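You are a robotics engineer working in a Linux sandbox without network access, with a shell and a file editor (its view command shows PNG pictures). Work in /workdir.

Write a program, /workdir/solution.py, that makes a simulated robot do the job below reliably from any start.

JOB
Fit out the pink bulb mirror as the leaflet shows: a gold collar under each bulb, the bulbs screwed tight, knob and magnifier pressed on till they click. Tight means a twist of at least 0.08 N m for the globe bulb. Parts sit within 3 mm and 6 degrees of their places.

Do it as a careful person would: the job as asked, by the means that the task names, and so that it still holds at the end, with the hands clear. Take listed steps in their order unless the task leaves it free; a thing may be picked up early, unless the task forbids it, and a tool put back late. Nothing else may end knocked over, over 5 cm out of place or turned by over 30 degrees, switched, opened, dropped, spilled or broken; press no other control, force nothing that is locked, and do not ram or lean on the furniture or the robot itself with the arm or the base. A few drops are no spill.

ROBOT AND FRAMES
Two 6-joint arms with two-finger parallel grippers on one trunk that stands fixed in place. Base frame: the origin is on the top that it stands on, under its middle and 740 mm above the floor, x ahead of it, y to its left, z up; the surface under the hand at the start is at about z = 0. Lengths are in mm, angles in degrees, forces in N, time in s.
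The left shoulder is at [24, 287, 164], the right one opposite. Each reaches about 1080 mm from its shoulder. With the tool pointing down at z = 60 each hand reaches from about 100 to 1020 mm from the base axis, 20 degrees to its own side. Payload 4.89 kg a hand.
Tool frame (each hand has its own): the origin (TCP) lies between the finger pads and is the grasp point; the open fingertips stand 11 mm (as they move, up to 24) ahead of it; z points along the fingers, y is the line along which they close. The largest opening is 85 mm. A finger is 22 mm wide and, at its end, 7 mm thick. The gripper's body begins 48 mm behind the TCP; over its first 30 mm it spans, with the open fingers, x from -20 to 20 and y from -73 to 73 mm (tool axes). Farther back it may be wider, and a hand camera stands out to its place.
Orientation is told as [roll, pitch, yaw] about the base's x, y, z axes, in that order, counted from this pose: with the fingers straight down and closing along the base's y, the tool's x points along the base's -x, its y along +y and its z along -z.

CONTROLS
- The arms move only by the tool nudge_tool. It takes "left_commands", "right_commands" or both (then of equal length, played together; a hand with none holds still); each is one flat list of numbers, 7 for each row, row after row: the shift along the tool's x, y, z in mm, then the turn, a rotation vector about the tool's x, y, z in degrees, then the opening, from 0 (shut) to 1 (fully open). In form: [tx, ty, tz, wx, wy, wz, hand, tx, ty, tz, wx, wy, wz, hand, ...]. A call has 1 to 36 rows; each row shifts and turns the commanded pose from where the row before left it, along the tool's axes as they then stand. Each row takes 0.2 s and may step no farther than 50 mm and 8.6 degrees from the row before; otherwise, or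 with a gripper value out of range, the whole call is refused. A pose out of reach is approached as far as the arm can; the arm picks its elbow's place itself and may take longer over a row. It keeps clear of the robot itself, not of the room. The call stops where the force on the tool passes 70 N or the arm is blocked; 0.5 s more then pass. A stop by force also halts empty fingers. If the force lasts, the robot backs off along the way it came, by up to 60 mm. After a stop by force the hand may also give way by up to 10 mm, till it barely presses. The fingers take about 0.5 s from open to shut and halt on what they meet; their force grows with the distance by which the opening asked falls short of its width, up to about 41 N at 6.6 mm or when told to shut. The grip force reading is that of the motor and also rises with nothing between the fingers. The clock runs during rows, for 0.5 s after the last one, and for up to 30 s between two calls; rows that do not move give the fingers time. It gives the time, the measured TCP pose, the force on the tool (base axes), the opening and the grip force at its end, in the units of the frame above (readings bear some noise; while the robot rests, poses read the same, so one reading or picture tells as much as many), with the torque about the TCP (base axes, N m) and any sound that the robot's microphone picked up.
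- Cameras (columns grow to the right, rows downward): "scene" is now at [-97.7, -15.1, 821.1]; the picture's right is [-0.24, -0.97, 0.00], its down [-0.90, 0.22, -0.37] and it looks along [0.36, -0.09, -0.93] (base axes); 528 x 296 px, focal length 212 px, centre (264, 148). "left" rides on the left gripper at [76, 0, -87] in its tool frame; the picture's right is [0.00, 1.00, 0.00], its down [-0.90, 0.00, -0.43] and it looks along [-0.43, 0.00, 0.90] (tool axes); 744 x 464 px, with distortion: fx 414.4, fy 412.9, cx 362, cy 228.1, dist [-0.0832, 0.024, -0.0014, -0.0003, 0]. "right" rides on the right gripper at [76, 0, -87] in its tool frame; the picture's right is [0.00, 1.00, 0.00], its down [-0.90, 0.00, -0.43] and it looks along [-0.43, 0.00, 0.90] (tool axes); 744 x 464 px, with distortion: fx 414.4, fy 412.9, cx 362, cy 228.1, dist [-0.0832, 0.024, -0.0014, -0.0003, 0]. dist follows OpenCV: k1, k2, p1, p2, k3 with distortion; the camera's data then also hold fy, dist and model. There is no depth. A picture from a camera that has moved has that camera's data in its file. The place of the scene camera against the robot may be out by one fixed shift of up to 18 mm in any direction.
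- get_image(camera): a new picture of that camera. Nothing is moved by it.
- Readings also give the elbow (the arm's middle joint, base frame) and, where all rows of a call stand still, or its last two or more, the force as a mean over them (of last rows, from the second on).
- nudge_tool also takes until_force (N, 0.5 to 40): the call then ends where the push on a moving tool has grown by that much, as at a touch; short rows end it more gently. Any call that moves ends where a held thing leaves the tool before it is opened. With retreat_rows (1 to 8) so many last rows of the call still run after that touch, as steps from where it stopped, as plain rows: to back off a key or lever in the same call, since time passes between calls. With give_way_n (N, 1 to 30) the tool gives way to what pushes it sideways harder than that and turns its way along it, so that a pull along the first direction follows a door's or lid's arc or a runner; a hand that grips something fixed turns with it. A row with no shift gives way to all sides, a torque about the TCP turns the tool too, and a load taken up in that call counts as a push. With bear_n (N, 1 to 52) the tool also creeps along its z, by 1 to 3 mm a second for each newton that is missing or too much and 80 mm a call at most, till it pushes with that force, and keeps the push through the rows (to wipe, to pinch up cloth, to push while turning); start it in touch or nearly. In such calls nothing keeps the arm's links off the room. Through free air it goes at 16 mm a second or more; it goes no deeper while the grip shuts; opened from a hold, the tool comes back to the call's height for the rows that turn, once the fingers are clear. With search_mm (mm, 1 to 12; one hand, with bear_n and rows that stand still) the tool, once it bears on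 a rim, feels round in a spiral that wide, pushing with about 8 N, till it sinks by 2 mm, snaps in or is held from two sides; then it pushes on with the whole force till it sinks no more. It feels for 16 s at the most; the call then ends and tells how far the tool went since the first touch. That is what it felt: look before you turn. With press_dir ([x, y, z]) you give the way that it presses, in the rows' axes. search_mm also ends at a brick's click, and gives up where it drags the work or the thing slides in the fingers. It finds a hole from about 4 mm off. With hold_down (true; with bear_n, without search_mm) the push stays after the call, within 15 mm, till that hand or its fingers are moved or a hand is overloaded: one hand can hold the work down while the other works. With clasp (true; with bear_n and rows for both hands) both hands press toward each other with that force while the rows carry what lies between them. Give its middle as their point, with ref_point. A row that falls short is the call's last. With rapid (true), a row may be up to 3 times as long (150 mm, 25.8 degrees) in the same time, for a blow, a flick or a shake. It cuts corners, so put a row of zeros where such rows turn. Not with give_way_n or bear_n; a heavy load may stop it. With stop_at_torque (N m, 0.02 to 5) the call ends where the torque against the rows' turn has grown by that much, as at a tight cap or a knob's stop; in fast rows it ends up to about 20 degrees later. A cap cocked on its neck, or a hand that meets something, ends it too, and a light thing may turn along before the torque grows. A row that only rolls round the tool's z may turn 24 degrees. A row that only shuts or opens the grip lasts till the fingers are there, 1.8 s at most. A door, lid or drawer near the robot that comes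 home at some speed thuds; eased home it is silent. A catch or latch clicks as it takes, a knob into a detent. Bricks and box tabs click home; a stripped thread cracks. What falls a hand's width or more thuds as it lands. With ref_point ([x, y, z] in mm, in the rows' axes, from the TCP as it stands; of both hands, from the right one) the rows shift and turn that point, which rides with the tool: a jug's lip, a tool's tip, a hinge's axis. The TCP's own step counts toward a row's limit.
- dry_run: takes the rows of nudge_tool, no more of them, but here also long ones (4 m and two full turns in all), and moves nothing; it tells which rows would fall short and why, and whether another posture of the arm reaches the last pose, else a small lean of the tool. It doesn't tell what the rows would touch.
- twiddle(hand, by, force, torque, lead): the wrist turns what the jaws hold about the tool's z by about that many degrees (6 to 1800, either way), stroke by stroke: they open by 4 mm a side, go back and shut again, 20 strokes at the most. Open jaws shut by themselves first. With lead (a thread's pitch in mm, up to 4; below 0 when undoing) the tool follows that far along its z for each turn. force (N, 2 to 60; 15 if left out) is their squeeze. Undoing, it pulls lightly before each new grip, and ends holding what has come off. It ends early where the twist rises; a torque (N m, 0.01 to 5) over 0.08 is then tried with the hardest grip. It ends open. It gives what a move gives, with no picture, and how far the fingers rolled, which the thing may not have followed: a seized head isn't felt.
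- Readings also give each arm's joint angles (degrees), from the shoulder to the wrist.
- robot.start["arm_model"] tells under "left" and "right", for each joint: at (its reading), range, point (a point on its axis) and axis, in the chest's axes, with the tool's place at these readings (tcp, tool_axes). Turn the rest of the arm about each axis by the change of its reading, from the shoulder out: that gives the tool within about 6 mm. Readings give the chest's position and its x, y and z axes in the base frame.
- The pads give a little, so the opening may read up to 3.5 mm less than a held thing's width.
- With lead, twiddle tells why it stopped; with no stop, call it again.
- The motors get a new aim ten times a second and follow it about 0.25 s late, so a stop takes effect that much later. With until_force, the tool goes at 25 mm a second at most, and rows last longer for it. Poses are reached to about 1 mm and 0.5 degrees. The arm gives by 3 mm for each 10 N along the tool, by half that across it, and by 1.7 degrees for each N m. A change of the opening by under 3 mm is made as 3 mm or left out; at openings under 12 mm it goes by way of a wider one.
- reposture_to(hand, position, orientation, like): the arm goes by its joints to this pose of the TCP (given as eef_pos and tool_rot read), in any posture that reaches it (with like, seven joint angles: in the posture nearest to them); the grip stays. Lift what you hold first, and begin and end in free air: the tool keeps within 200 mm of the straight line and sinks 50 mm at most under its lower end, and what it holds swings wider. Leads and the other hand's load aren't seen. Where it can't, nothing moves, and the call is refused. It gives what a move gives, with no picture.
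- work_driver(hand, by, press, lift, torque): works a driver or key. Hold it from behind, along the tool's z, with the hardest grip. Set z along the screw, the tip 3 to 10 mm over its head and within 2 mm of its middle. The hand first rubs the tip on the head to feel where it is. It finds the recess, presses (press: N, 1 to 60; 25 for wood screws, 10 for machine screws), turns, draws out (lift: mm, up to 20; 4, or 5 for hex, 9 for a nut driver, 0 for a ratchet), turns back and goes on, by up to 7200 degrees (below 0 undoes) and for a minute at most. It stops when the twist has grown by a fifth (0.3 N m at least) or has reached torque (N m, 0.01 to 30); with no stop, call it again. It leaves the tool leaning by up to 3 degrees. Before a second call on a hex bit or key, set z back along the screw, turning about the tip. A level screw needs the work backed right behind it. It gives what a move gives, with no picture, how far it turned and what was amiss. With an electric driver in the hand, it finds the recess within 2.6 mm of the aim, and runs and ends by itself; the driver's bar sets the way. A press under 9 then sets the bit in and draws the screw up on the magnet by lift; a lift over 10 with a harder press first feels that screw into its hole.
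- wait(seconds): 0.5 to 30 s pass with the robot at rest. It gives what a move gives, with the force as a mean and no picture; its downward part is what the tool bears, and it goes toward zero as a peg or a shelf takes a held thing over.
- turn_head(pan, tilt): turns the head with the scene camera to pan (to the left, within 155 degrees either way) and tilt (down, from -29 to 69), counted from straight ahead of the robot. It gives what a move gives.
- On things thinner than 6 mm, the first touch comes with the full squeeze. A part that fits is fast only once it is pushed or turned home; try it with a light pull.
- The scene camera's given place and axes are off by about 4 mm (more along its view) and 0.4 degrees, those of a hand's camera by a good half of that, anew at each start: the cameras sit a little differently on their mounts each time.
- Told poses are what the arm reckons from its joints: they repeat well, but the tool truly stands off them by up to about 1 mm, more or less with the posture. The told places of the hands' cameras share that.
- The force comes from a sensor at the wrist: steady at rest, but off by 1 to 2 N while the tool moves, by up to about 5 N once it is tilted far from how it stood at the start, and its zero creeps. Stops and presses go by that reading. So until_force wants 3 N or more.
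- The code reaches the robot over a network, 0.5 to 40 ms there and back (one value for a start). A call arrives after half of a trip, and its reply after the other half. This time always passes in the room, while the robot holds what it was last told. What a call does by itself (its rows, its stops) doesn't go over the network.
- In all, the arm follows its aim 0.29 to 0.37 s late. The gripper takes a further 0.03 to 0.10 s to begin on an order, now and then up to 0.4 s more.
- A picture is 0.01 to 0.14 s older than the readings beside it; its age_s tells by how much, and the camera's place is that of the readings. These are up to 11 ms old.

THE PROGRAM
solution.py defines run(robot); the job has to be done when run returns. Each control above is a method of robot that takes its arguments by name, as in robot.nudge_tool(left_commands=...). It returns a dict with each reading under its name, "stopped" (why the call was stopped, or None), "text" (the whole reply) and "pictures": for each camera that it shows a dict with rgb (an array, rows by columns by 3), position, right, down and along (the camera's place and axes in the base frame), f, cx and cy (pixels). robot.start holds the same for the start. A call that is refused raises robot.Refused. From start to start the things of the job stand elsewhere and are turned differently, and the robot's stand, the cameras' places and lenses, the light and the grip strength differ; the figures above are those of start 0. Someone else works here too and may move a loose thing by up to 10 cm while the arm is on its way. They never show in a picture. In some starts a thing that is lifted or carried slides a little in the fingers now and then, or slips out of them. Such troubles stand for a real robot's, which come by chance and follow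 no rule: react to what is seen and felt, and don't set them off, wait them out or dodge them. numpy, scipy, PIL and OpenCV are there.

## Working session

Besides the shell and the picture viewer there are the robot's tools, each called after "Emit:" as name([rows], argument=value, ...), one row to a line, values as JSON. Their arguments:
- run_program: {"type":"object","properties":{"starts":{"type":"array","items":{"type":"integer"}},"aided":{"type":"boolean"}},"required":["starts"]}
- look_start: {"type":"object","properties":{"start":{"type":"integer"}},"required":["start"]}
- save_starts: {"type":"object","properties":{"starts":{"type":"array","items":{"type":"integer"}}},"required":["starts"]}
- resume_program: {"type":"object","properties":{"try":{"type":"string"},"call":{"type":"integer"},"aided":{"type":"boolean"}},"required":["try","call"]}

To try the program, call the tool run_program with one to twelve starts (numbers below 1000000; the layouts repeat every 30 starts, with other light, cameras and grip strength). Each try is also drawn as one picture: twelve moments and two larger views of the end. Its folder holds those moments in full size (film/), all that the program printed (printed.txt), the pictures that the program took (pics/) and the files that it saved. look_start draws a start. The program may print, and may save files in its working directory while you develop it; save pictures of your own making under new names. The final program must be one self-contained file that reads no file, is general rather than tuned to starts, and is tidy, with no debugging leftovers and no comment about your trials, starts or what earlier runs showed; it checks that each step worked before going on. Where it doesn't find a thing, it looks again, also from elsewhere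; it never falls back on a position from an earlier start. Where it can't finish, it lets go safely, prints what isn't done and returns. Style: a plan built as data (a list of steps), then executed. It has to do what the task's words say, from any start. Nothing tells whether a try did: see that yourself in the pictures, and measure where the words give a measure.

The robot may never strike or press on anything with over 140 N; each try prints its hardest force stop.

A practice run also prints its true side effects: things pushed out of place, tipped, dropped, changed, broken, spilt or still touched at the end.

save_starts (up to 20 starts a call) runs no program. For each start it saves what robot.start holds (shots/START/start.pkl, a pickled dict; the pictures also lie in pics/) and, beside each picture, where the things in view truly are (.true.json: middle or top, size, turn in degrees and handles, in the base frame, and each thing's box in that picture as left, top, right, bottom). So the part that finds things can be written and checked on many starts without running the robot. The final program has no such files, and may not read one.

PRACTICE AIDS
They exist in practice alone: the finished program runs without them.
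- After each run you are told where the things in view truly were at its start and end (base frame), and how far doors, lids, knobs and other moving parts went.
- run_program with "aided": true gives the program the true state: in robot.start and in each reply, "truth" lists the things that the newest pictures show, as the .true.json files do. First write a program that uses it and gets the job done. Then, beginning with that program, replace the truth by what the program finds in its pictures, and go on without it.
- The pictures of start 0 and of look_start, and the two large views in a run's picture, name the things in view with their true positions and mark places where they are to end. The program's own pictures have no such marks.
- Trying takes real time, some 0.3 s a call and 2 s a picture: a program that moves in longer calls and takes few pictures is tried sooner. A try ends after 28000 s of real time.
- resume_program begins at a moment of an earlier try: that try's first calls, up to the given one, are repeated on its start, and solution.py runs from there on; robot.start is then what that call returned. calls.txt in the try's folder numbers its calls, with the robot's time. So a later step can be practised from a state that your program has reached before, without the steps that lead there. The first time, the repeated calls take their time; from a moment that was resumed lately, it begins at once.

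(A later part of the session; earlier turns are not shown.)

```bash
cd /workdir; cat src/h_rig.py src/i_bench.py
```

```text
# ------------------------------------------------------------------------------------------------
# Moving an arm
# ------------------------------------------------------------------------------------------------

ROW_STEP, FEELING_STEP, ROW_TURN, ROWS_A_CALL = 45, 2, 8, 34
TOUCH, BUMP = 5, 10
TRAVEL_FLOORS = (40, 70, 125, 200, 300)
TRAVEL_MARGIN, LINK_MARGIN, SELF_MARGIN = 12, 8, 34
GROUND = box(np.eye(4), (-2000, -2000, -100), (2000, 2000, 46))
DETOURS = np.random.default_rng(0).normal(0, (25, 20, 20, 20, 10, 20), (60, 6))
JOINT_EFFORT = np.array([1.5, 1.5, 1.5, 1, 1, 0.7])
NOTHING = np.zeros((0, 4))


class Trouble(Exception):
    """A step did not go as planned; the message tells what was seen or felt."""


class Unreachable(Trouble):
    """The arm has no way to where it is needed."""


class Lost(Trouble):
    """A part isn't where it was left."""


class Arm:
    """One arm with its gripper and camera."""

    def __init__(self, robot, hand):
        self.robot, self.hand = robot, hand
        self.readings = robot.start
        self.asked = FULL_OPENING
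        self.held = None
        self.mount = np.eye(4)
        self.calibrated = False
        self.heard = ""
        self.goal, self.shunned = None, []

    def read(self, name):
        return self.readings[f"{self.hand}_{name}"]

    @property
    def tool(self):
        roll, pitch, yaw = self.read("tool_rot")
        return shift(self.read("eef_pos")) @ turn(Z, yaw) @ turn(Y, pitch) @ turn(X, roll) @ DOWN

    @property
    def joints(self):
        return np.delete(self.read("joint angles"), 2)

    @property
    def opening(self):
        return float(np.clip(self.read("opening"), 0, FULL_OPENING))

    @property
    def has_dropped(self):
        return self.held is not None and self.opening < 10

    @property
    def load(self):
        return moved(self.held.pose, self.held.kind.shape.spheres) if self.held else NOTHING

    def look(self):
        picture = self.robot.get_image(camera=self.hand)["pictures"][self.hand]
        return View(picture, self.tool, self.opening, self.mount)

    def commands(self, way, rest=0):
        """The rows that lead through these poses and then stand still for so many more."""
        poses = np.concatenate([[self.tool], way, np.repeat(way[-1:], rest, 0)])
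        steps = inverse(poses[:-1]) @ poses[1:]
        rows = np.c_[origin(steps), turn_vector(steps), np.full(len(steps), self.asked / FULL_OPENING)]
        return {f"{self.hand}_commands": rows.round(4).ravel().tolist()}

    def send(self, way, rest=0, **options):
        """One call; gives why it was stopped, if it was."""
        self.readings = self.robot.nudge_tool(**self.commands(way, rest), **options)
        self.heard += str(self.readings.get("heard", ""))
        return self.readings["stopped"]

    def grip(self, opening):
        self.asked = float(opening)
        self.send(self.tool[None], rest=1)

    def follow(self, way, **options):
        """Go through free air, and make sure of having arrived."""
        for first in range(0, len(way), ROWS_A_CALL):
            leg = way[first:first + ROWS_A_CALL]
            stopped = self.send(leg, rest=1, **options)
            miss = length(origin(self.tool) - origin(leg[-1]))
            if stopped or miss > 12 or length(turn_vector(inverse(self.tool) @ leg[-1])) > 3:
                raise Trouble(f"the {self.hand} hand ended {miss:.0f} mm off its way ({stopped or 'no stop'})")

    def move(self, goal):
        """Go a short way straight, among things: slowly, and only till something is met."""
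        self.follow(straight(self.tool, goal, ROW_STEP), until_force=BUMP)

    def rise(self, height):
        """Go straight up, as far as the reach allows; after a press the arm first gives back its bend, so it may end lower."""
        way = straight(self.tool, shift(height * Z) @ self.tool, 20)
        way = way[joint_room(joints_for(self.hand, way)) > -15]
        stopped = len(way) and self.send(way, rest=1)
        if stopped:
            raise Trouble(f"the {self.hand} hand was stopped on its way up ({stopped})")

    def settle(self, goal):
        """Go straight to a pose and trim what is left."""
        self.move(goal)
        for _ in range(2):
            if length(origin(goal) - origin(self.tool)) > 0.7:
                self.move(goal)

    def feel(self, goal, force):
        """Go straight and slowly toward a pose; gives why that ended early, if it did."""
        step = max(FEELING_STEP, length(origin(goal) - origin(self.tool)) / ROWS_A_CALL)
        return self.send(straight(self.tool, goal, step), rest=1, until_force=force)

    def press(self, force, **options):
        """Bear straight down with a force."""
        self.send(self.tool[None], rest=11, bear_n=force, press_dir=rotate(inverse(self.tool), -Z).tolist(), **options)

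    def screw(self, torque, pitch):
        """Turn what is between the fingers; tells whether the twist rose to that torque."""
        for _ in range(3):
            self.readings = self.robot.twiddle(hand=self.hand, by=1500, force=15, torque=torque, lead=pitch)
            self.asked = self.opening
            if self.readings["stopped"]:
                break
        return "rose to the torque" in str(self.readings["stopped"])

    def room(self, tools, obstacles, opening=None, load=None):
        """At each pose, the least gap of the arm to the obstacles, to itself and to the ends of its ranges."""
        joints = joints_for(self.hand, tools)
        spheres = np.r_[gripper(self.opening if opening is None else opening), self.load if load is None else load]
        gaps = np.nan_to_num(joint_room(joints), nan=-np.inf)
        able = gaps > -20
        if able.any():
            links = link_spheres(self.hand, joints[able])[:, len(LINKS[0]):]
            gaps[able] = np.min([gaps[able], self_clearance(joints[able]) - SELF_MARGIN, clearance(links, obstacles) - LINK_MARGIN,
                                 clearance(moved(tools[able], spheres), obstacles)], 0)
        return gaps

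    def effort(self, tools):
        """How far the joints have to go to each pose."""
        way = length((joints_for(self.hand, tools) - self.joints) * JOINT_EFFORT)
        return np.nan_to_num(way, nan=np.inf)

    def raised(self, tools, floor):
        """The poses, lifted so that nothing of the hand or its load is below the floor."""
        lowest = clearance(moved(tools, np.r_[gripper(self.opening), self.load]), [table])
        return shift(np.maximum(0, floor - lowest)[..., None] * Z) @ tools

    def swing(self, start, goal):
        """Poses along the joints' straight way from start (left out) to goal."""
        count = 1
        while True:
            tools = tool_at(self.hand, np.linspace(start, goal, count + 1))
            steps = inverse(tools[:-1]) @ tools[1:]
            excess = max(length(origin(steps)).max() / ROW_STEP, length(turn_vector(steps)).max() / ROW_TURN,
                         np.abs(goal - start).max() / count / 12)
            if excess <= 1:
                return tools[1:]
            count = max(count + 1, int(count * excess))

    def lifts(self, tool, obstacles):
        """The ways straight up from a pose, to various heights, on which the room doesn't run out."""
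        tops = np.unique([self.raised(tool, floor) for floor in TRAVEL_FLOORS], axis=0)
        ways = [np.r_[[tool], straight(tool, top, ROW_STEP)] for top in tops]
        gaps = [self.room(way, obstacles) for way in ways]
        return [way for way, gap in zip(ways, gaps) if gap.min() > min(0, gap[0] - 2)]

    def is_clear(self, way, obstacles):
        """Whether there is room all along a way; near its ends it may be as tight as they are."""
        gaps, gained = self.room(way, obstacles), 2 * np.arange(len(way)) - 2
        return (gaps > np.minimum(TRAVEL_MARGIN, np.minimum(gaps[0] + gained, gaps[-1] + gained[::-1]))).all()

    def crossings(self, ends, obstacles):
        """The joints' stations between pairs of raised poses: first all the direct ways, then ways round."""
        pairs = [joints_for(self.hand, np.array([up[-1], down[-1]])) for up, down in ends]
        yield from zip(ends, pairs)
        for end, (first, last) in list(zip(ends, pairs))[::4]:
            vias = np.r_[[READY], np.linspace(first, last, len(DETOURS)) + DETOURS]
            vias = vias[self.room(tool_at(self.hand, vias), obstacles) > TRAVEL_MARGIN]
            for via in vias[np.argsort(length(vias - first) + length(vias - last))[:20]]:
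                yield end, (first, via, last)

    def route(self, goal, obstacles):
        """A clear way to the goal, or None: straight up, across by the joints, and straight down."""
        def tightness(ends):
            gaps = self.room(np.array([way[-1] for way in ends]), aloft)
            return np.maximum(0, TRAVEL_MARGIN - gaps).sum() + 0.01 * sum(origin(way[-1])[2] for way in ends)

        aloft = obstacles + [GROUND]
        ends = sorted(product(self.lifts(self.tool, obstacles), self.lifts(goal, obstacles)), key=tightness)
        for (up, down), stations in self.crossings(ends, aloft):
            across = np.concatenate([up[-1:]] + [self.swing(*pair) for pair in zip(stations, stations[1:])])
            if self.is_clear(across, aloft):
                return np.r_[up[1:], across, down[::-1]]
        return None

    def allowed(self, way):
        """Whether the robot itself would go this way to its end."""
        stations = way[np.unique(np.linspace(0, len(way) - 1, ROWS_A_CALL).round().astype(int))]
        return f"{self.hand} hand would fall short" not in self.robot.dry_run(**self.commands(stations))

    def shun_goal(self):
        """Something went wrong at the last goal, so goals like it come last from now on."""
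        self.shunned += [] if self.goal is None else [self.goal]
        self.goal = None

    def travel(self, goals, obstacles, costs=0, onward=None):
        """Go to the cheapest goal that has a clear way, and from which its onward pose is in reach."""
        gaps = self.room(goals, obstacles)
        costs = costs + self.effort(goals) + np.where(gaps > 1, 20 * np.maximum(0, TRAVEL_MARGIN - gaps), np.inf)
        for shunned in self.shunned:
            costs += 500 * ((np.abs(goals[:, :3, 1] @ shunned[:3, 1]) > 0.85) & (length(origin(goals) - origin(shunned)) < 40))
        for index in np.argsort(costs)[:min(20, np.isfinite(costs).sum())]:
            way = self.route(goals[index], obstacles)
            if way is not None and self.allowed(way if onward is None else np.r_[way, [onward[index]]]):
                self.goal = goals[index]
                self.follow(way)
                return index
        raise Unreachable(f"the {self.hand} hand finds no clear way")

    def look_at(self, spot, distance, obstacles, slant=0, unlike=()):
        """Take a picture of a spot, as nearly at that slant and as unlike those views as can be."""
        yaws, slants = grid(np.arange(-180, 180, 15), (0, 13, 26, 40))
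        tools = shift(spot) @ upright(yaws, CAMERA_LEAN - slants) @ shift(-CAMERA - distance * CAMERA_SIGHT)
        sights = moved(tools, beads(CAMERA, CAMERA + (distance - 50) * CAMERA_SIGHT, 15))
        costs = 8 * np.abs(slants - slant) + 1000 * (clearance(sights, obstacles) < 0)
        for view in unlike:
            costs += 10 * np.maximum(0, 80 - length(turn_vector(inverse(view.tool) @ tools)))
        self.travel(tools, obstacles, costs)
        return self.look()
# ------------------------------------------------------------------------------------------------
# What is known of the table, and where there is room for the fingers
# ------------------------------------------------------------------------------------------------

TIP_CLEARANCE = 2.0
UNSEEN_LEAFLET = box(np.eye(4), (440, -400, 0), (760, 400, 270))
NEIGHBOURS_FRONT, NEIGHBOURS_SIDE = 450, 460


class Bench:
    """Where things were last seen. mounted gives, for each step whose part is on the frame, its height."""

    def __init__(self):
        self.frame = self.first_frame = self.rack = self.leaflet = None
        self.loose, self.mounted = [], {}
        self.overviews, self.clutter = [], np.zeros((0, 3))
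        self.setbacks = []

    def setbacks_at(self, hand, *spots):
        """How often this hand has failed at these spots."""
        return sum(other == hand and length(where - spot) < 20 for (other, where), spot in product(self.setbacks, spots))

    def on_site(self, step, height):
        return self.frame @ step.site @ shift(height * Z)

    def mounted_parts(self, but=None):
        return [Part(step.kind, self.on_site(step, height)) for step, height in self.mounted.items() if step is not but]

    def on_frame(self):
        """What hides parts of the frame. A socket can't be told from the bulb in it, so it counts as hidden."""
        return [drum(part.pose, GLOBE + 1, -52, GLOBE + 1) if part.kind is BULB else part.solid for part in self.mounted_parts()]

    def supports(self, but=None):
        """What a part may lie on besides the table."""
        placed = [shape.solids(pose) for shape, pose in ((FRAME, self.frame), (RACK, self.rack)) if pose is not None]
        return sum(placed, [part.solid for part in self.mounted_parts(but)])

    def blockers(self):
        """What may hide a loose part from a camera."""
        return self.supports() + HEAD_POLE + ([] if self.leaflet is None else LEAFLET.solids(self.leaflet))

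    def keep_out(self):
        """The leaflet, the window behind it, and the leaflets of the workplaces on either side."""
        if self.leaflet is None:
            return [UNSEEN_LEAFLET]
        left, right = (max([NEIGHBOURS_SIDE] + [side * part.middle[1] + 110 for part in self.loose]) for side in (1, -1))
        leaning = shift(NEIGHBOURS_FRONT * X) @ LEAFLET_LEAN
        return [box(self.leaflet @ LEAFLET_LEAN, (0, -212, 0), (150, 212, 303)),
                box(self.leaflet, (0, -212, 0), (200, 212, 4)), box(self.leaflet, (200, -2000, 0), (900, 2000, 2000)),
                box(leaning, (0, left, 0), (150, 2000, 303)), box(leaning, (0, -2000, 0), (150, -right, 303))]

    def things(self, hand, but=None):
        """All that stands on the table around an arm."""
        return (robot_around(hand) + self.keep_out() + self.supports()
                + [part.solid for part in self.loose if part is not but])

    def beside_frame(self):
        rack = [] if self.rack is None else RACK.solids(self.rack)
        return HEAD_POLE + self.keep_out() + rack + [part.solid for part in self.loose if origin(part.pose)[2] < FRAME_TOP - 1]

    def obstacles(self, hand):
        return [table] + self.things(hand)

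    def find(self, views, near=None):
        """Note the loose parts that the views show, in the place of those that were thought to be there."""
        found = [part for part in find_parts(views, self.supports(), self.blockers(), near=near)
                 if all(length((part.middle - other.middle)[:2]) > 22 for other in self.mounted_parts())]
        self.loose = found + [old for old in self.loose if all(length((old.middle - new.middle)[:2]) > 28 for new in found)]
        return found

    def note_clutter(self, hand):
        """Note where the overviews show no bare table although nothing known is there."""
        x, y = grid(np.arange(60, 700, 8), np.arange(-500, 501, 8))
        points = np.c_[x, y, 0 * x + 8]
        marked = points[np.min([view.steepness(points) for view in self.overviews], 0) > 3 * FAINT_EDGE]
        self.clutter = marked[clearance(np.c_[marked, 0 * marked[:, 0]][:, None], self.things(hand)) > 20]

    def free_spots(self, hand, near):
        """Bare spots of the table with room around them, the best first."""
        x, y = grid(np.arange(125, 601, 15), np.arange(-405, 406, 15))
        spots = np.c_[x, y, 0 * x]
        gaps = np.minimum(clearance(np.c_[spots + 3 * Z, 0 * x][:, None], self.things(hand)),
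                          length(spots[:, None] - self.clutter).min(1, initial=np.inf))
        costs = length(spots - near) + 15 * np.maximum(0, 90 - gaps)
        return spots[[index for index in np.argsort(costs) if gaps[index] > 45]]


@dataclass
class Grasps:
    """Tool poses that take hold of a part where it is so wide, and what speaks against each."""
    tools: np.ndarray
    costs: np.ndarray
    width: float


def by_the_rim(part, pitches=(0, -10, 10)):
    width = 2 * part.kind.shape.radius
    yaws, pitches = grid(np.arange(0, 360, 7.5), pitches)
    tips = shift(np.outer(TIP_CLEARANCE + 11 * np.abs(np.sin(np.radians(pitches))), Z))
    return Grasps(part.pose @ tips @ upright(yaws, pitches) @ shift(-fingertip(width) * Z), 15 * np.abs(pitches), width)


def by_the_rim_aslant(part):
    return by_the_rim(part, (-17, 17, -24, 24))


def by_the_globe(part, slants=(28, 36, 44, 52), twists=(0, -18, 18, -36, 36)):
    """The usual slants and twists leave the cap in the camera's sight, and room to set it in a socket."""
    spins, slants, twists, depths = grid(np.arange(0, 360, 15), slants, twists, (10, 16))
    tools = part.pose @ upright(spins, -slants) @ turn(Z, twists) @ shift(np.outer(-depths, Z))
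    return Grasps(tools, 4 * np.abs(slants - 36) + 4 * np.abs(wrapped(twists)) + 20 * (depths - 10), 2 * GLOBE)


def by_the_globe_anyhow(part):
    return by_the_globe(part, (20, 45, 70, 95), np.arange(0, 360, 20))


def by_the_cap(part):
    spins, slants, twists = grid(np.arange(0, 360, 10), (60, 70, 80, 90), (0, 180))
    tools = part.pose @ shift(-46.5 * Z) @ upright(spins, -slants) @ turn(Z, twists) @ shift((3 - fingertip(14)) * Z)
    return Grasps(tools, 2 * twists, 14)


# The ways to take a part, best first: the grasps, the play on each side of it, and the least gap to other things.
FLAT_WAYS = [(by_the_rim, 7, 4), (by_the_rim, 4, 1.5), (by_the_rim_aslant, 4, 1.5)]
BULB_WAYS = [(by_the_globe, 7, 4), (by_the_globe, 4, 2.5), (by_the_globe_anyhow, 5, 3), (by_the_cap, 5, 3),
             (by_the_globe_anyhow, 3, 1), (by_the_cap, 3, 1)]


def usable_grasps(way, part, arm, bench):
    """Those grasps of one way that this arm has room for."""
    make, play, least_gap = way
    grasps, things = make(part), bench.things(arm.hand, but=part)
    opening, tilts = grasps.width + 2 * play, angle_between(axis_of(grasps.tools), -Z)
    tools, costs = grasps.tools[tilts < 60], (grasps.costs + 2 * tilts)[tilts < 60]
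    kept = ((clearance(moved(tools, gripper(grasps.width)), [table]) > 0.5 * TIP_CLEARANCE)
            & (clearance(moved(tools, gripper(opening)), [part.solid]) > 0.5 * play))
    for lift in (0, 20, 40):
        tools, costs = tools[kept], costs[kept]
        gaps = arm.room(shift(lift * Z) @ tools, things, opening, NOTHING)
        kept, costs = gaps > least_gap, costs + 25 * np.maximum(0, 12 - gaps)
    return Grasps(tools[kept], costs[kept], grasps.width)
```

```bash
cd /workdir; cat src/j_job.py
```

```text
# ------------------------------------------------------------------------------------------------
# The job
# ------------------------------------------------------------------------------------------------

START_HEIGHT, SURVEY_DISTANCE = 400, 450
SURVEY_SPOTS = np.array([(300, 0, 0), (300, 300, 0), (540, 300, 0), (540, -300, 0), (260, -300, 0), (90, -200, 0), (90, 150, 0)])
SURVEY_SHIFTS = np.array([(0, 0, 0), (0, 0, 0), (70, -90, 0), (70, 90, 0)])
PRESS_FORCES = (32, 45)
PITCH, TIGHT, GRIP_OVER_GLOBE = 2.8, 0.2, 8
POLE_ROOM, FARTHEST_SLIDE = 58, 34
EASY_REACH = 760
TRIES, LOOKS = 8, 8


class Fitter:
    """Does the steps of the plan with one arm at a time."""

    def __init__(self, robot):
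        self.robot, self.bench = robot, Bench()
        self.arms = {hand: Arm(robot, hand) for hand in OTHER}
        self.arm = self.arms["left"]
        self.searches = 0

    # Getting about

    @property
    def obstacles(self):
        return self.bench.obstacles(self.arm.hand)

    def look_at(self, spot, distance, **options):
        return self.arm.look_at(spot, distance, self.obstacles, **options)

    def start(self):
        for arm, joints in ((self.arms[OTHER[self.arm.hand]], STOWED), (self.arm, READY)):
            arm.rise(max(1, START_HEIGHT - origin(arm.tool)[2]))
            arm.follow(arm.swing(arm.joints, joints))

    def stand_clear(self):
        self.arm.travel(tool_at(self.arm.hand, READY)[None], self.obstacles)

    def use(self, hand):
        """Stow the working arm and bring out the other, if that is the one asked for."""
        if hand != self.arm.hand:
            self.stand_clear()
            self.arm.follow(self.arm.swing(self.arm.joints, STOWED))
            self.arm = self.arms[hand]
            self.arm.follow(self.arm.swing(self.arm.joints, READY))
        if not self.arm.calibrated:
            self.calibrate()

    # Looking

    def overlook(self):
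        """Pictures of the whole table, each time from other places."""
        side = (1, 1 if self.arm.hand == "left" else -1, 1)
        views = []
        for spot in SURVEY_SPOTS * side + SURVEY_SHIFTS[self.searches % len(SURVEY_SHIFTS)]:
            earlier = [view for view in self.bench.overviews if length((view.eye - spot)[:2]) < 130]
            with suppress(Unreachable):
                views.append(self.look_at(spot, SURVEY_DISTANCE, unlike=earlier))
        if not views:
            raise Trouble("the table can't be looked over")
        self.searches += 1
        self.bench.overviews = views
        return views

    def get_bearings(self):
        """Find the frame, the leaflet, the rack and the loose parts."""
        views = self.overlook()
        frame = hunt(FRAME, shift((300, 0, 0)), views[:1], (135, 180, 180))
        if frame.support < FAIR_SUPPORT:
            frame = hunt(FRAME, shift((300, 0, 0)), views, (180, 270, 180))
        leaflet = hunt(LEAFLET, shift((510, 0, 0)), views, (90, 225, 14.4))
        if min(frame.support, leaflet.support) < POOR_SUPPORT:
            raise Trouble("the mirror frame and its leaflet aren't both seen")
        self.bench.frame = self.bench.first_frame = frame.pose
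        self.bench.leaflet = leaflet.pose
        self.locate_rack(views)
        self.calibrate()
        for view in views:
            view.remount(self.arm.mount)
        self.bench.leaflet = fit(LEAFLET, leaflet.pose, views, (5, 5, 0, 0, 0, 3)).pose
        self.locate_rack(views)
        self.bench.find(views)
        self.bench.note_clutter(self.arm.hand)

    def calibrate(self):
        """Find how the hand camera sits on its mount, from views of the frame from far and near."""
        bench, views = self.bench, []
        pose, blockers = bench.frame, bench.on_frame()
        for spots, distance in (([np.zeros(3)] * 3, 330), ([origin(where) for where in SOCKETS[::2]], 210)):
            earlier = len(views)
            for spot in spots:
                views.append(self.look_at(place(pose, spot + SOCKET_TOP * Z), distance, unlike=views[earlier:]))
            result = fit(FRAME, pose, views, (5, 5, 0, 0, 0, 3), (10, 8, 6, 4, 3, 2, 1.5, 1.5), blockers,
                         mount_slack=(5, 5, 5, 0.5, 0.5, 0.5))
            if result.support < FAIR_SUPPORT:
                self.hunt_frame()
                raise Trouble("the frame isn't seen where it was")
            pose, self.arm.mount = result.pose, inverse(views[0].told) @ views[0].camera
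        bench.frame, self.arm.calibrated = pose, True

    def locate_rack(self, views):
        """The rack is only something to keep clear of, so the job goes on if there is none."""
        bench, result = self.bench, Fit(None, 0.0)
        if bench.rack is not None:
            result = fit(RACK, bench.rack, views, (5, 5, 0, 0, 0, 3))
        for side in (-1, 1):
            if result.support < FAIR_SUPPORT:
                hunted = hunt(RACK, shift((330, 250 * side, 0)), views, (135, 180, 90))
                result = max(result, hunted, key=lambda one: one.support)
        if result.support > LEAST_SUPPORT:
            bench.rack = result.pose

    def hunt_frame(self):
        """Find the frame again after it has been moved."""
        self.arm.shun_goal()
        views = []
        for _ in range(2):
            views.append(self.look_at(origin(self.bench.frame), SURVEY_DISTANCE, unlike=views))
        result = hunt(FRAME, self.bench.frame, views, (126, 126, 54), self.bench.on_frame())
        if result.support > POOR_SUPPORT:
            self.bench.frame = result.pose

    def locate_frame(self, views):
        """The frame slides easily, so it is measured anew wherever its place matters."""
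        arm, bench = self.arm, self.bench
        blockers = bench.on_frame() + [part.solid for part in bench.loose]
        if arm.held:
            blockers.append(arm.held.kind.shape.solid(arm.tool @ arm.held.pose))
        result = refit(FRAME, around(bench.frame, (6, 6, 0, 0, 0, 0)), views, (4, 4, 0, 0, 0, 2), blockers)
        if result.support < (FAIR_SUPPORT if length(origin(result.pose) - origin(bench.frame)) > 3 else LEAST_SUPPORT):
            self.hunt_frame()
            raise Trouble("the frame isn't seen where it was")
        bench.frame = result.pose

    def survey(self):
        views = self.overlook()
        self.locate_frame(views)
        self.locate_rack(views)
        self.bench.find(views)
        self.bench.note_clutter(self.arm.hand)

    def inspect(self, part):
        """Look closely at where a part was seen; gives it as it lies now, or None if it isn't there."""
        views = []
        for distance in (250, 200, 320):
            with suppress(Unreachable):
                views += [self.look_at(part.middle, distance, slant=26, unlike=views)] if len(views) < 2 else []
        self.bench.loose.remove(part)
        if not views:
            raise Unreachable(f"the {self.arm.hand} hand gets no look at the {part.kind.name}")
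        found = [other for other in self.bench.find(views, near=(part.middle, 130))
                 if other.kind is part.kind and length((other.middle - part.middle)[:2]) < 40]
        nearest = min(found, key=lambda other: length(other.middle - part.middle), default=None)
        if nearest and nearest.support < FAIR_SUPPORT:
            self.bench.loose.remove(nearest)
            return None
        return nearest

    def confirm(self, step, view, highest):
        """Make sure that a step's part is on its site, and no higher than this. It counts as gone only if the peg shows bare."""
        bench = self.bench
        self.locate_frame([view])
        site, others = bench.on_site(step, 0), bench.supports(but=step)
        starts = around(bench.on_site(step, bench.mounted[step]), (0, 0, 10, 0, 0, 0))
        result = refit(GLOBE_SHAPE if step.kind is BULB else step.kind.shape, starts, [view], (1, 1, 4, 0, 0, 0), others)
        aside, height = length((origin(result.pose) - origin(site))[:2]), origin(result.pose)[2]
        if result.support < FAIR_SUPPORT or aside > 7 or height < step.home - 3:
            if fit(step.peg, site, [view], (1, 1, 0, 0, 0, 0), blockers=others).support > max(FAIR_SUPPORT, result.support + 0.2):
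                del bench.mounted[step]
                raise Lost(f"the {step.kind.name} isn't on its site")
            raise Trouble(f"the {step.kind.name} can't be made out on its site")
        bench.mounted[step] = height
        if height > highest:
            raise Trouble(f"the {step.kind.name} stands {height - step.home:.1f} mm too high")

    def make_room(self):
        """Slide the frame a little if a socket is so near the head's pole that the fingers can't turn there."""
        arm, bench = self.arm, self.bench
        x, y = grid(*[np.arange(-FARTHEST_SLIDE, FARTHEST_SLIDE + 1, 2)] * 2)
        poses = shift(np.c_[x, y, 0 * x][np.hypot(x, y) <= FARTHEST_SLIDE]) @ bench.first_frame
        room = clearance(moved(poses, np.array([(*origin(socket)[:2], 95, 0) for socket in SOCKETS])), HEAD_POLE)
        rim = oblong((-150, -135), (150, 135), 15, 12)[0]
        gaps = clearance(moved(poses, np.c_[rim, 0 * rim[:, 0]]), bench.beside_frame())
        ways = origin(poses) - origin(bench.frame)
        way = ways[np.argmin(length(ways) + 10 * np.maximum(0, POLE_ROOM - room) + 4 * np.maximum(0, 10 - gaps))]
        if length(way) < 8 or room[np.argmin(length(ways))] > POLE_ROOM - 5:
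            return
        handles = [place(bench.frame, origin(socket)) for socket in SOCKETS]
        handle = max(handles, key=lambda spot: abs((spot - origin(bench.frame)) @ unit(way)) + 0.5 * spot[0])
        arm.grip(42)
        self.over(handle + (FRAME_TOP + 5 + fingertip(26)) * Z, 42)
        before = bench.frame
        self.locate_frame([arm.look()])
        self.come_down(place(bench.frame @ inverse(before), handle) + (FRAME_TOP + 5 + fingertip(26)) * Z)
        arm.grip(0)
        arm.feel(shift(way) @ arm.tool, 25)
        self.let_go()
        bench.frame = shift(way) @ bench.frame
        self.hunt_frame()

    # Fetching a part

    def choose(self, step, parts, fresh):
        """The part to take next, the hand and the way; the last two are None if there is no way to any."""
        def drawbacks(option):
            way, hand, part = option
            setbacks = self.bench.setbacks_at(hand, part.middle, origin(self.bench.on_site(step, 0)))
            far = length(part.middle - foot_of(hand)) > EASY_REACH
            return setbacks // 2, ways.index(way), far, part is not fresh, hand != self.arm.hand, -part.support

        ways = BULB_WAYS if step.kind is BULB else FLAT_WAYS
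        for way, hand, part in sorted(product(ways, self.arms, parts), key=drawbacks):
            if len(usable_grasps(way, part, self.arms[hand], self.bench).tools):
                return part, hand, way
        return next((part for part in parts if part is not fresh), fresh), None, None

    def pick(self, step):
        """Take a part for this step, right after a close look at it. With none in sight, the arms search in turn."""
        fresh, searcher = None, self.arm.hand
        for _ in range(LOOKS):
            parts = [part for part in self.bench.loose if part.kind is step.kind]
            if not parts:
                self.use(searcher)
                self.survey()
                searcher = OTHER[searcher]
                continue
            part, hand, way = self.choose(step, parts, fresh)
            if part is fresh and hand is None:
                break
            try:
                if part is fresh and hand == self.arm.hand:
                    return self.take(part, way)
                self.use(hand or min(self.arms, key=lambda one: abs(length(part.middle - foot_of(one)) - 500)))
                fresh = self.inspect(part)
            except Trouble as trouble:
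                self.bench.setbacks += [(self.arm.hand, part.middle)] * (2 if isinstance(trouble, Unreachable) else 1)
                raise
        raise Trouble(f"no {step.kind.name} is found that there is room to take")

    def take(self, part, way):
        arm, bench = self.arm, self.bench
        grasps = usable_grasps(way, part, arm, bench)
        arm.grip(grasps.width + 2 * way[1])
        goal = grasps.tools[arm.travel(shift(40 * Z) @ grasps.tools, self.obstacles, grasps.costs, grasps.tools)]
        seen = fit(part.kind.shape, part.pose, [arm.look()], (1.5, 1.5, 0, 0, 0, 0), blockers=bench.blockers())
        if seen.support < LEAST_SUPPORT:
            raise Trouble(f"the {part.kind.name} isn't seen where it was")
        goal = shift(origin(seen.pose) - origin(part.pose)) @ goal
        arm.settle(shift(30 * Z) @ goal)
        if arm.feel(goal, TOUCH):
            raise Trouble(f"the fingers touched something on the way to the {part.kind.name}")
        arm.grip(0)
        if abs(arm.opening - grasps.width) > 3.5:
            raise Trouble(f"the fingers shut to {arm.opening:.1f} mm on the {part.kind.name}, not to {grasps.width:.0f} mm")
        bench.loose.remove(part)
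        arm.held, arm.heard = Part(part.kind, inverse(arm.tool) @ seen.pose), ""
        arm.rise(40)

    def let_go(self):
        arm = self.arm
        arm.grip(min(arm.opening + 12, FULL_OPENING))
        arm.held = None
        arm.rise(45)
        arm.grip(FULL_OPENING)

    def lay_down(self):
        """Lay the held part on a free spot of the table, from where it is easy to take."""
        arm, held = self.arm, self.arm.held
        lying = shift((15, 0, GLOBE)) @ BULB_LYING if held.kind is BULB else np.eye(4)
        spun = lying @ turn(Z, np.arange(0, 360, 5))
        lying = spun[np.argmin(axis_of(spun @ inverse(held.pose))[:, 2].round(3))]
        poses, things = turn(Z, np.arange(0, 360, 20)) @ lying, self.bench.things(arm.hand)
        next_grasp = upright(0, 0) if held.kind is not BULB else inverse(lying) @ shift(origin(lying)) @ upright(0, 36)
        for spot in self.bench.free_spots(arm.hand, origin(arm.tool))[:60]:
            tools = arm.raised(shift(spot) @ poses @ inverse(held.pose), 0)
            gaps = np.minimum(arm.room(tools, things, min(arm.opening + 12, FULL_OPENING)),
                              arm.room(shift(spot) @ poses @ next_grasp, things, 2 * held.kind.shape.radius + 14, NOTHING))
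            with suppress(Unreachable):
                costs = np.where(gaps > 15, 10 * np.maximum(0, 40 - gaps), np.inf)
                goal = tools[arm.travel(shift(20 * Z) @ tools, self.obstacles, costs, tools)]
                arm.feel(shift(-2 * Z) @ goal, TOUCH)
                self.bench.loose.append(Part(held.kind, arm.tool @ held.pose))
                return self.let_go()
        raise Trouble(f"there is no free spot for the {held.kind.name}")

    # Setting it on its site

    def placings(self, step, poses):
        """The tool poses that put the held part at these poses, or as near as the fingertips allow, and their costs."""
        arm, things = self.arm, self.bench.things(self.arm.hand)
        tools = arm.raised(poses @ inverse(arm.held.pose), FRAME_TOP)
        gaps = [arm.room(shift(lift * Z) @ tools, things, arm.opening + 12, NOTHING) for lift in (4, 20, 40)]
        usable = (np.min(gaps, 0) > 3) & (origin(tools @ arm.held.pose)[:, 2] - step.rest < step.depth - 3)
        if step.kind is BULB:
            usable &= -axis_of(arm.held.pose)[0] > 0.15
        return tools, np.where(usable, 20 * np.maximum(0, 25 - np.min(gaps[1:], 0)), np.inf)

    def aim(self, step):
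        """Look at the part in the fingers and at its peg; gives the tool's goal, or None if this hold won't do."""
        arm, bench = self.arm, self.bench
        for _ in range(2):
            tools, costs = self.placings(step, bench.on_site(step, step.rest) @ turn(Z, np.arange(0, 360, 10)))
            if not np.isfinite(costs).any():
                break
            lift, aside = (30, 0) if step.kind is BULB else (55, 35)
            sightings = shift(lift * Z) @ np.r_[tools @ shift(-aside * X), shift(lift * Z) @ tools]
            arm.travel(sightings, self.obstacles, np.r_[costs, costs + 400], np.r_[tools, tools])
            view = arm.look()
            held = fit_held(arm.held, view)
            if held.support < FAIR_SUPPORT:
                continue
            arm.held = held
            self.locate_frame([view])
            peg = fit(step.peg, bench.on_site(step, 0), [view], (0.3, 0.3, 0, 0, 0, 0), (2, 1.5), bench.supports())
            pose = levelled(arm.tool @ held.pose, Z, origin(peg.pose) + step.rest * Z)
            (goal,), (cost,) = self.placings(step, pose[None])
            if np.isfinite(cost):
                return goal
        return None

    def set_on(self, step):
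        arm, goal = self.arm, None
        with suppress(Unreachable):
            goal = self.aim(step)
        if goal is None:
            self.bench.setbacks.append((arm.hand, origin(self.bench.on_site(step, 0))))
            return self.lay_down()
        over_peg = shift((step.depth + 5 + step.rest - origin(goal @ arm.held.pose)[2]) * Z) @ goal
        arm.move(shift(12 * Z) @ over_peg)
        arm.settle(over_peg)
        touched = arm.feel(shift(-4 * Z) @ goal, TOUCH)
        if touched and (origin(arm.tool) - origin(goal))[2] > 2.5 and not arm.has_dropped:
            arm.press(10, search_mm=5)
        short = (origin(arm.tool) - origin(goal))[2]
        if short > 2.5 or arm.has_dropped or (step.kind is BULB and not touched):
            raise Trouble(f"the {step.kind.name} didn't go onto its site: the hand ended {short:.1f} mm over its goal")
        self.bench.mounted[step] = step.rest
        return self.let_go()

    # Making it fast

    def over(self, spot, opening):
        """Bring the tool, pointing down, over a spot, turned so that it has most room to come down there."""
        tools = shift(spot) @ upright(np.arange(0, 360, 10.0))
        others = [distance for distance in self.obstacles if distance(spot - fingertip(opening) * Z) > 8]
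        gaps = self.arm.room(tools, others, opening)
        self.arm.travel(shift(50 * Z) @ tools, self.obstacles, np.where(gaps > 3, 30 * np.maximum(0, 25 - gaps), np.inf), tools)

    def come_down(self, spot):
        goal = levelled(self.arm.tool, -Z, spot)
        self.arm.settle(shift(35 * Z) @ goal)
        if self.arm.feel(goal, TOUCH):
            raise Trouble("the fingers touched something on their way down")

    def check_seat(self, step, tolerance=2.5):
        view = self.look_at(origin(self.bench.on_site(step, step.home + step.kind.rim[1])), 170, slant=26)
        self.confirm(step, view, step.home + tolerance)

    def press_home(self, step):
        """Press on the part with the shut fingertips till it clicks."""
        arm, bench, reach = self.arm, self.bench, step.kind.shape.top + fingertip(0)
        self.over(origin(bench.on_site(step, step.rest + reach)), 0)
        self.confirm(step, arm.look(), step.rest + step.depth)
        arm.grip(0)
        arm.settle(levelled(arm.tool, -Z, origin(bench.on_site(step, bench.mounted[step] + reach + 4))))
        for force in PRESS_FORCES:
            arm.press(force)
            if "snap" in arm.heard:
                break
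        arm.rise(65)
        arm.grip(FULL_OPENING)
        self.check_seat(step, 2.5 if "snap" in arm.heard else 0.6)

    def screw_tight(self, step):
        arm, bench, opening = self.arm, self.bench, 2 * GLOBE + 16
        self.over(origin(bench.on_site(step, step.home + GRIP_OVER_GLOBE)), opening)
        self.confirm(step, arm.look(), step.rest + 6)
        arm.grip(opening)
        self.come_down(origin(bench.on_site(step, bench.mounted[step] + GRIP_OVER_GLOBE)))
        tight = arm.screw(TIGHT, PITCH)
        arm.rise(55)
        arm.grip(FULL_OPENING)
        self.check_seat(step)
        if not tight:
            raise Trouble("the bulb isn't tight yet")

    # The steps as a whole

    def back_off(self):
        """Get the hand clear after a trouble."""
        arm = self.arm
        if arm.held and not arm.has_dropped:
            arm.rise(max(1, origin(arm.raised(arm.tool, 70) - arm.tool)[2]))
        elif origin(arm.tool)[2] < 150:
            self.let_go()
        else:
            arm.held = None
            arm.grip(FULL_OPENING)

    def attempt(self, name, action):
        """Try an action till it works, looking the table over whenever a part has gone astray."""
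        astray = False
        for _ in range(TRIES):
            try:
                if astray:
                    self.survey()
                astray = False
                return action()
            except (Trouble, self.robot.Refused) as trouble:
                print(f"{name}: {trouble}")
                self.arm.shun_goal()
                astray |= isinstance(trouble, Lost) or self.arm.has_dropped
                with suppress(Trouble, self.robot.Refused):
                    self.back_off()
        raise Trouble(f"{name}: given up")

    def carry_out(self, step):
        """Fetch, set on and fasten. A part that falls right over its site counts as being there till a look tells."""
        bench = self.bench
        for _ in range(4):
            if step in bench.mounted:
                return step.fasten(self, step)
            if not self.arm.held:
                self.pick(step)
            try:
                self.set_on(step)
            except Trouble:
                if self.arm.has_dropped and length(origin(self.arm.tool - bench.on_site(step, 0))[:2]) < 50:
                    bench.mounted[step] = step.rest
                raise
        raise Trouble(f"the {step.kind.name} can't be held so that it goes onto its site")

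    def finish(self):
        """Let go of what is still held, on a free spot or else right below the hand, and get clear."""
        arm = self.arm
        with suppress(Trouble, self.robot.Refused):
            if arm.held:
                self.lay_down()
        with suppress(Trouble, self.robot.Refused):
            if arm.held:
                arm.feel(arm.raised(shift(-origin(arm.tool)[2] * Z) @ arm.tool, 0), TOUCH)
                self.let_go()
            self.stand_clear()


@dataclass(frozen=True, eq=False)
class Step:
    """A part to go on a peg at a site of the frame. Its origin comes to rest at one height and ends home at another."""
    name: str
    kind: Kind
    site: np.ndarray
    peg: Turned
    rest: float
    home: float
    fasten: Callable

    @property
    def depth(self):
        """How far part and peg overlap at rest."""
        return self.peg.top - self.rest - self.kind.shape.profile[:, 1].min()


PLAN = [
    *(Step(f"collar {number}", COLLAR, socket, SOCKET_SHAPE, 28, 28, Fitter.check_seat) for number, socket in enumerate(SOCKETS, 1)),
    Step("knob", KNOB, SHAFT, SHAFT_SHAPE, 32.3, 31, Fitter.press_home),
    Step("magnifier", MAGNIFIER, STUD, STUD_SHAPE, 32.3, 31, Fitter.press_home),
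    *(Step(f"bulb {number}", BULB, socket, SOCKET_SHAPE, 93.5, 85, Fitter.screw_tight) for number, socket in enumerate(SOCKETS, 1)),
]


def run(robot):
    fitter, undone = Fitter(robot), list(PLAN)
    try:
        fitter.start()
        fitter.attempt("first look", fitter.get_bearings)
        fitter.attempt("making room", fitter.make_room)
        while undone:
            fitter.attempt(undone[0].name, partial(fitter.carry_out, undone[0]))
            undone.pop(0)
    except (Trouble, robot.Refused) as trouble:
        print(trouble)
    fitter.finish()
    print("Not done: " + ", ".join(step.name for step in undone) if undone else "The mirror is fitted out.")
```

```bash
cd /workdir; cat dev/log.py dev/lg.sh dev/sub.py dev/ds.py dev/st.py dev/u1.py dev/v1.py; ls runs | tail -20; df -h /workdir | tail -1
```

```text
import pickle as _pk, time as _tm, sys as _sys, builtins as _bi, traceback as _tb
_L=open('log.txt','w',buffering=1); _st=dict(clock=0,n=0,truth=[],calls=0)
def _log(*a): _bi.print('[%4d %6.1f p%d]'%(_st['calls'],_st['clock'],_st['n']),*a,file=_L)
def print(*a): _log('PRINT',*a); _bi.print('[%.0f]'%_st['clock'],*a)
np.set_printoptions(precision=1,suppress=True,linewidth=200)
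class _R:
    def __init__(s,r): s.r=r; s.start=r.start; s.Refused=r.Refused
    def __getattr__(s,n):
        f=getattr(s.r,n)
        def g(**k):
            o=f(**k); _st['calls']+=1
            if isinstance(o,dict):
                _st['clock']=o.get('clock',_st['clock']) or _st['clock']
                if n=='get_image': _st['truth']=o.get('truth',[])
                h='left' if 'left_commands' in k or k.get('hand')=='left' else 'right'
                extra={a:b for a,b in o.items() if not a.startswith(('left','right','chest','head','clock','text','stopped','pictures','truth','arm_model','stops so far','every row'))}
                if n=='dry_run':
                    if h+' hand would fall short' in o: _log('   dry',str(o[h+' hand would fall short'])[:170])
                elif n!='get_image' and (o.get('stopped') or extra or len(k)>1):
                    _log('  ',n,h,{a:b for a,b in k.items() if 'commands' not in a and a not in('press_dir','hand')},o[h+'_eef_pos'],'F',o[h+'_contact_force'],'op',o[h+'_opening'],(o.get('stopped') or '')[:50],extra or '')
            return o
        return g
def _look(self):
    p=dict(self.robot.get_image(camera=self.hand)['pictures'][self.hand]); v=View(p,self.tool,self.opening,self.mount)
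    _st['n']+=1; v.n=_st['n']; p['rgb']=cv2.imencode('.png',p['rgb'])[1]
    _pk.dump(dict(tag='',hand=self.hand,tool=self.tool,opening=self.opening,picture=p,truth=_st['truth'],mount=self.mount,held=self.held and (self.held.kind.name,self.held.pose),bench=_dump()),open('v%03d.pkl'%v.n,'wb'))
    return v
Arm.look=_look
def _dump():
    b=_st['f'].bench
    return dict(frame=b.frame,rack=b.rack,leaflet=b.leaflet,loose=[(p.kind.name,p.pose,p.support) for p in b.loose],mounted={s.name:h for s,h in b.mounted.items()},clutter=b.clutter)
_N={'collar':'bulb collar','knob':'dimmer knob','magnifier':'round magnifier','bulb':'globe bulb'}
def _err(kind,pose):
    c=place(pose,(0,0,{'bulb':-16.5,'knob':9.7}.get(kind.name,7)))
    ts=[t for t in _st['truth'] if t['name']==_N[kind.name]]
    if not ts: return ''
    t=min(ts,key=lambda t:length(c-t['centre'])); return 'err %s tilt %.0f/%s'%(c-t['centre'],angle_between(axis_of(pose),Z),t.get('tilt'))
def _s(x):
    if isinstance(x,list) and len(x)>12: return '[%d]'%len(x)
    if isinstance(x,Part): return '%s@%s/%.2f'%(x.kind.name,x.middle.round(),x.support)
    if isinstance(x,(Step,Kind)): return x.name
    if isinstance(x,(tuple,list)): return '('+' '.join(_s(y) for y in x)+')'
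    if isinstance(x,View): return 'v%d'%x.n
    if callable(x): return getattr(x,'__name__','f')
    return str(x)
def _wrap(cls,name,after=None):
    f=getattr(cls,name)
    def g(self,*a,**k):
        t=_tm.process_time(); name!='choose' and _log(name,*[_s(x) for x in a])
        r=f(self,*a,**k)
        if r is not None or after: _log(' ->',name,_s(r) if r is not None else '',after(self,r,*a) if after else '','cpu %.1f'%(_tm.process_time()-t))
        return r
    g.__name__=name; setattr(cls,name,g)
_wrap(Fitter,'use'); _wrap(Fitter,'make_room',lambda s,r:'%s -> %s'%(origin(s.bench.first_frame),origin(s.bench.frame))); _wrap(Fitter,'take',lambda s,r,*a:'op %.1f axis %s'%(s.arm.opening,axis_of(s.arm.held.pose)*10)); _wrap(Fitter,'lay_down'); _wrap(Fitter,'set_on'); _wrap(Fitter,'choose'); _wrap(Fitter,'back_off'); _wrap(Fitter,'hunt_frame')
_wrap(Fitter,'inspect',lambda s,r,*a:_err(r.kind,r.pose) if r else 'GONE')
for _n in('get_bearings','survey'): _wrap(Fitter,_n,lambda s,r:_s(s.bench.loose)+' rack %s leaflet %s'%(s.bench.rack is not None and origin(s.bench.rack),origin(s.bench.leaflet)))
_wrap(Fitter,'calibrate',lambda s,r:'%s %s'%(origin(s.arm.mount),turn_vector(s.arm.mount)))
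_wrap(Fitter,'confirm',lambda s,r,st,*a:'h %.1f %s'%(s.bench.mounted[st],_err(st.kind,s.bench.on_site(st,s.bench.mounted[st]))))
_tr=Arm.travel
def _travel(self,goals,obstacles,costs=0,onward=None):
    try: return _tr(self,goals,obstacles,costs,onward)
    except Unreachable:
        if np.isfinite(costs).any():
            _st['u']=_st.get('u',0)+1; _log('   unreachable u%d'%_st['u'])
            _pk.dump(dict(hand=self.hand,tool=self.tool,opening=self.opening,mount=self.mount,held=self.held and (self.held.kind.name,self.held.pose),bench=_dump(),goals=goals,costs=costs),open('u%03d.pkl'%_st['u'],'wb'))
        raise
Arm.travel=_travel
_refit=refit
def refit(shape,pose,views,*a,**k):
    r=_refit(shape,pose,views,*a,**k); _log('     refit','FRAME' if shape is FRAME else 'part',origin(r.pose)-origin(pose[0]),'s %.2f'%r.support); return r
_fh=fit_held
def fit_held(part,view):
    r=_fh(part,view); _log('   held',origin(r.pose),'moved',origin(r.pose)-origin(part.pose),'%.1f deg'%angle_between(axis_of(r.pose),axis_of(part.pose)),'s %.2f'%r.support,_err(r.kind,view.tool@r.pose)); return r
_init=Fitter.__init__
def _i(self,robot): _init(self,robot); _st['f']=self
Fitter.__init__=_i
_run=run
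def run(robot):
    t=_tm.time()
    try: _run(_R(robot))
    except Exception: _log(_tb.format_exc()); _bi.print('CRASH',_tb.format_exc()[-300:])
    _log('END real %.0f cpu %.0f'%(_tm.time()-t,_tm.process_time()))
#!/bin/bash
# lg.sh run pattern before after
cut -c1-${W:-200} runs/$1/log.txt | grep -v -E "^.{18,22}choose|refit FRAME.* s 0.[6-9]|refit part.* s 0.[6-9]|use (left|right)" | grep -m${M:-1} -B${3:-10} -A${4:-3} -E "$2"
def sub(p,a,b):
    s=open(p).read(); assert s.count(a)==1,(p,a,s.count(a)); open(p,'w').write(s.replace(a,b))
def between(p,a,b):
    s=open(p).read(); i=s.index(a); return s[i:s.index(b,i)]
import pickle,glob,cv2,numpy as np,sys
sys.path.insert(0,'/workdir')
np.set_printoptions(precision=2,suppress=True,linewidth=200)
def lib():
    import types
    m=types.ModuleType('sol'); sys.modules['sol']=m
    for f in sorted(glob.glob('/workdir/src/*.py')): exec(compile(open(f).read(),f,'exec'),m.__dict__)
    return m
S=lib()
def path(s): return sorted(glob.glob(f'/workdir/runs/*_start{s}/data.pkl'))[-1]
STARTS=[0,3,5,10,11,12,13,18,21,22,23,27,28,29]
def load(s):
    d=pickle.load(open(path(s),'rb'))
    return d
def view(e,mount=None):
    p=dict(e['picture']); p['rgb']=cv2.imdecode(p['rgb'],1)
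    v=S.View(p,e['tool'],e['opening'],np.eye(4) if mount is None else mount); v.raw=p['rgb']; v.tag=e['tag']; v.hand=e['hand']
    return v
def tile(ims,cols,out,sc=1,labels=None):
    ims=[np.ascontiguousarray(np.clip(i,0,255).astype(np.uint8)) for i in ims]
    ims=[cv2.cvtColor(i,cv2.COLOR_GRAY2RGB) if i.ndim==2 else i for i in ims]
    if sc!=1: ims=[cv2.resize(i,None,fx=sc,fy=sc,interpolation=cv2.INTER_CUBIC if sc>1 else cv2.INTER_AREA) for i in ims]
    if labels:
        for i,l in zip(ims,labels): cv2.putText(i,str(l),(3,13),0,0.45,(0,255,255),1)
    H=max(i.shape[0] for i in ims);W=max(i.shape[1] for i in ims)
    ims=[cv2.copyMakeBorder(i,0,H-i.shape[0],0,W-i.shape[1],0) for i in ims]
    while len(ims)%cols: ims.append(ims[0]*0)
    cv2.imwrite(out,np.vstack([np.hstack(ims[i:i+cols]) for i in range(0,len(ims),cols)])[:,:,::-1])
"""rebuild a Fitter from a vNNN.pkl"""
from ds import *
class Dummy:
    start={}
    class Refused(Exception): pass
    def dry_run(s,**k): return {}
def setpose(arm,tool,opening):
    h=arm.hand
    ypr=S.Rotation.from_matrix((tool@S.inverse(S.DOWN))[:3,:3]).as_euler('ZYX',degrees=True)
    j=S.joints_for(h,tool[None])[0]
    arm.readings={h+'_tool_rot':ypr[::-1],h+'_eef_pos':tool[:3,3].copy(),h+'_opening':opening,h+'_joint angles':np.insert(j,2,0)}
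def state(run,n):
    e=pickle.load(open(f'/workdir/runs/{run}/v{n:03d}.pkl','rb'))
    f=S.Fitter(Dummy()); f.arm=f.arms[e['hand']]; b=f.bench; d=e['bench']
    K={k.name:k for k in S.KINDS}
    b.frame=b.first_frame=d['frame']; b.rack=d['rack']; b.leaflet=d['leaflet']; b.clutter=d['clutter']
    b.loose=[S.Part(K[a],p,s) for a,p,s in d['loose']]
    b.mounted={s:d['mounted'][s.name] for s in S.PLAN if s.name in d['mounted']}
    setpose(f.arm,e['tool'],e['opening']); f.arm.mount=e['mount']
    if e['held']: f.arm.held=S.Part(K[e['held'][0]],e['held'][1])
    return f,e
from st import *
def ustate(run,n):
    e=pickle.load(open(f'/workdir/runs/{run}/u{n:03d}.pkl','rb'))
    f=S.Fitter(Dummy()); f.arm=f.arms[e['hand']]; b=f.bench; d=e['bench']
    K={k.name:k for k in S.KINDS}
    b.frame=b.first_frame=d['frame']; b.rack=d['rack']; b.leaflet=d['leaflet']; b.clutter=d['clutter']
    b.loose=[S.Part(K[a],p,s) for a,p,s in d['loose']]
    b.mounted={s:d['mounted'][s.name] for s in S.PLAN if s.name in d['mounted']}
    setpose(f.arm,e['tool'],e['opening']); f.arm.mount=e['mount']
    if e['held']: f.arm.held=S.Part(K[e['held'][0]],e['held'][1])
    return f,e
if __name__=='__main__':
    for n in(1,2,5,8,13):
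        f,e=ustate('021_start28',n); a=f.arm
        print(n,S.origin(a.tool),S.axis_of(a.tool),a.joints,a.room(a.tool[None],f.obstacles),[ (len(w),S.origin(w[-1])[2].round()) for w in a.lifts(a.tool,f.obstacles)])
    f,e=state('021_start45',95); print(e['held'][1])
    h=S.fit_held(f.arm.held,view(e,e['mount'])); print(h.pose)
from ds import *
import time
def truth_pose(d,name):
    t=[t for t in d['truth'] if t['name']==name][0]
    return S.shift([*t['centre'][:2],0])@S.turn(S.Z,t['yaw'])
def draw(v,shape,pose,im=None,sc=1,col=(0,255,0),blockers=()):
    if im is None:
        im=v.raw.copy(); im[v.clear==0]=im[v.clear==0]//2+np.uint8([0,0,100]); im=cv2.resize(im,None,fx=sc,fy=sc,interpolation=cv2.INTER_CUBIC)
    p,_=shape.seen(pose,v,blockers)
    if len(p):
        for q in v.project(S.place(pose,p)): cv2.circle(im,(int((q[0]+.5)*sc),int((q[1]+.5)*sc)),1 if sc>1 else 0,col,-1)
    return im
if __name__=='__main__':
  mounts={}
  for s in STARTS:
    d=load(s); F=truth_pose(d,'mirror frame')
    for h in('right','left'):
        vs=[view(e) for e in d['data'] if e['hand']==h and e['tag'] in('frame','survey0')]
        t=time.time()
        f=S.fit(S.FRAME,F,vs,(5,5,0,0,0,3),(10,8,6,4,3,2,1.5,1.5),mount_slack=(5,5,5,.5,.5,.5))
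        m=S.inverse(vs[0].told)@vs[0].camera; mounts[s,h]=m
        print(s,h,S.origin(f.pose)[:2]-S.origin(F)[:2],'%.2f'%S.turn_vector(S.inverse(F)@f.pose)[2],'sup %.2f'%f.support,S.origin(m),S.turn_vector(m),'%.1fs'%(time.time()-t))
        mounts[s,h,'frame']=f.pose
        if s==0 and h=='left': tile([draw(v,S.FRAME,f.pose,sc=2) for v in vs[1:3]],1,'view/a.png')
  pickle.dump(mounts,open('dev/mounts.pkl','wb'))
021_start40
021_start41
021_start42
021_start43
021_start44
021_start45
021_start46
021_start47
022_start28
022_start45
022_start48
022_start49
022_start50
022_start51
022_start52
022_start53
022_start54
022_start55
022_start56
022_start57
/dev/vda        252G  9.1G   73G  12% /
```

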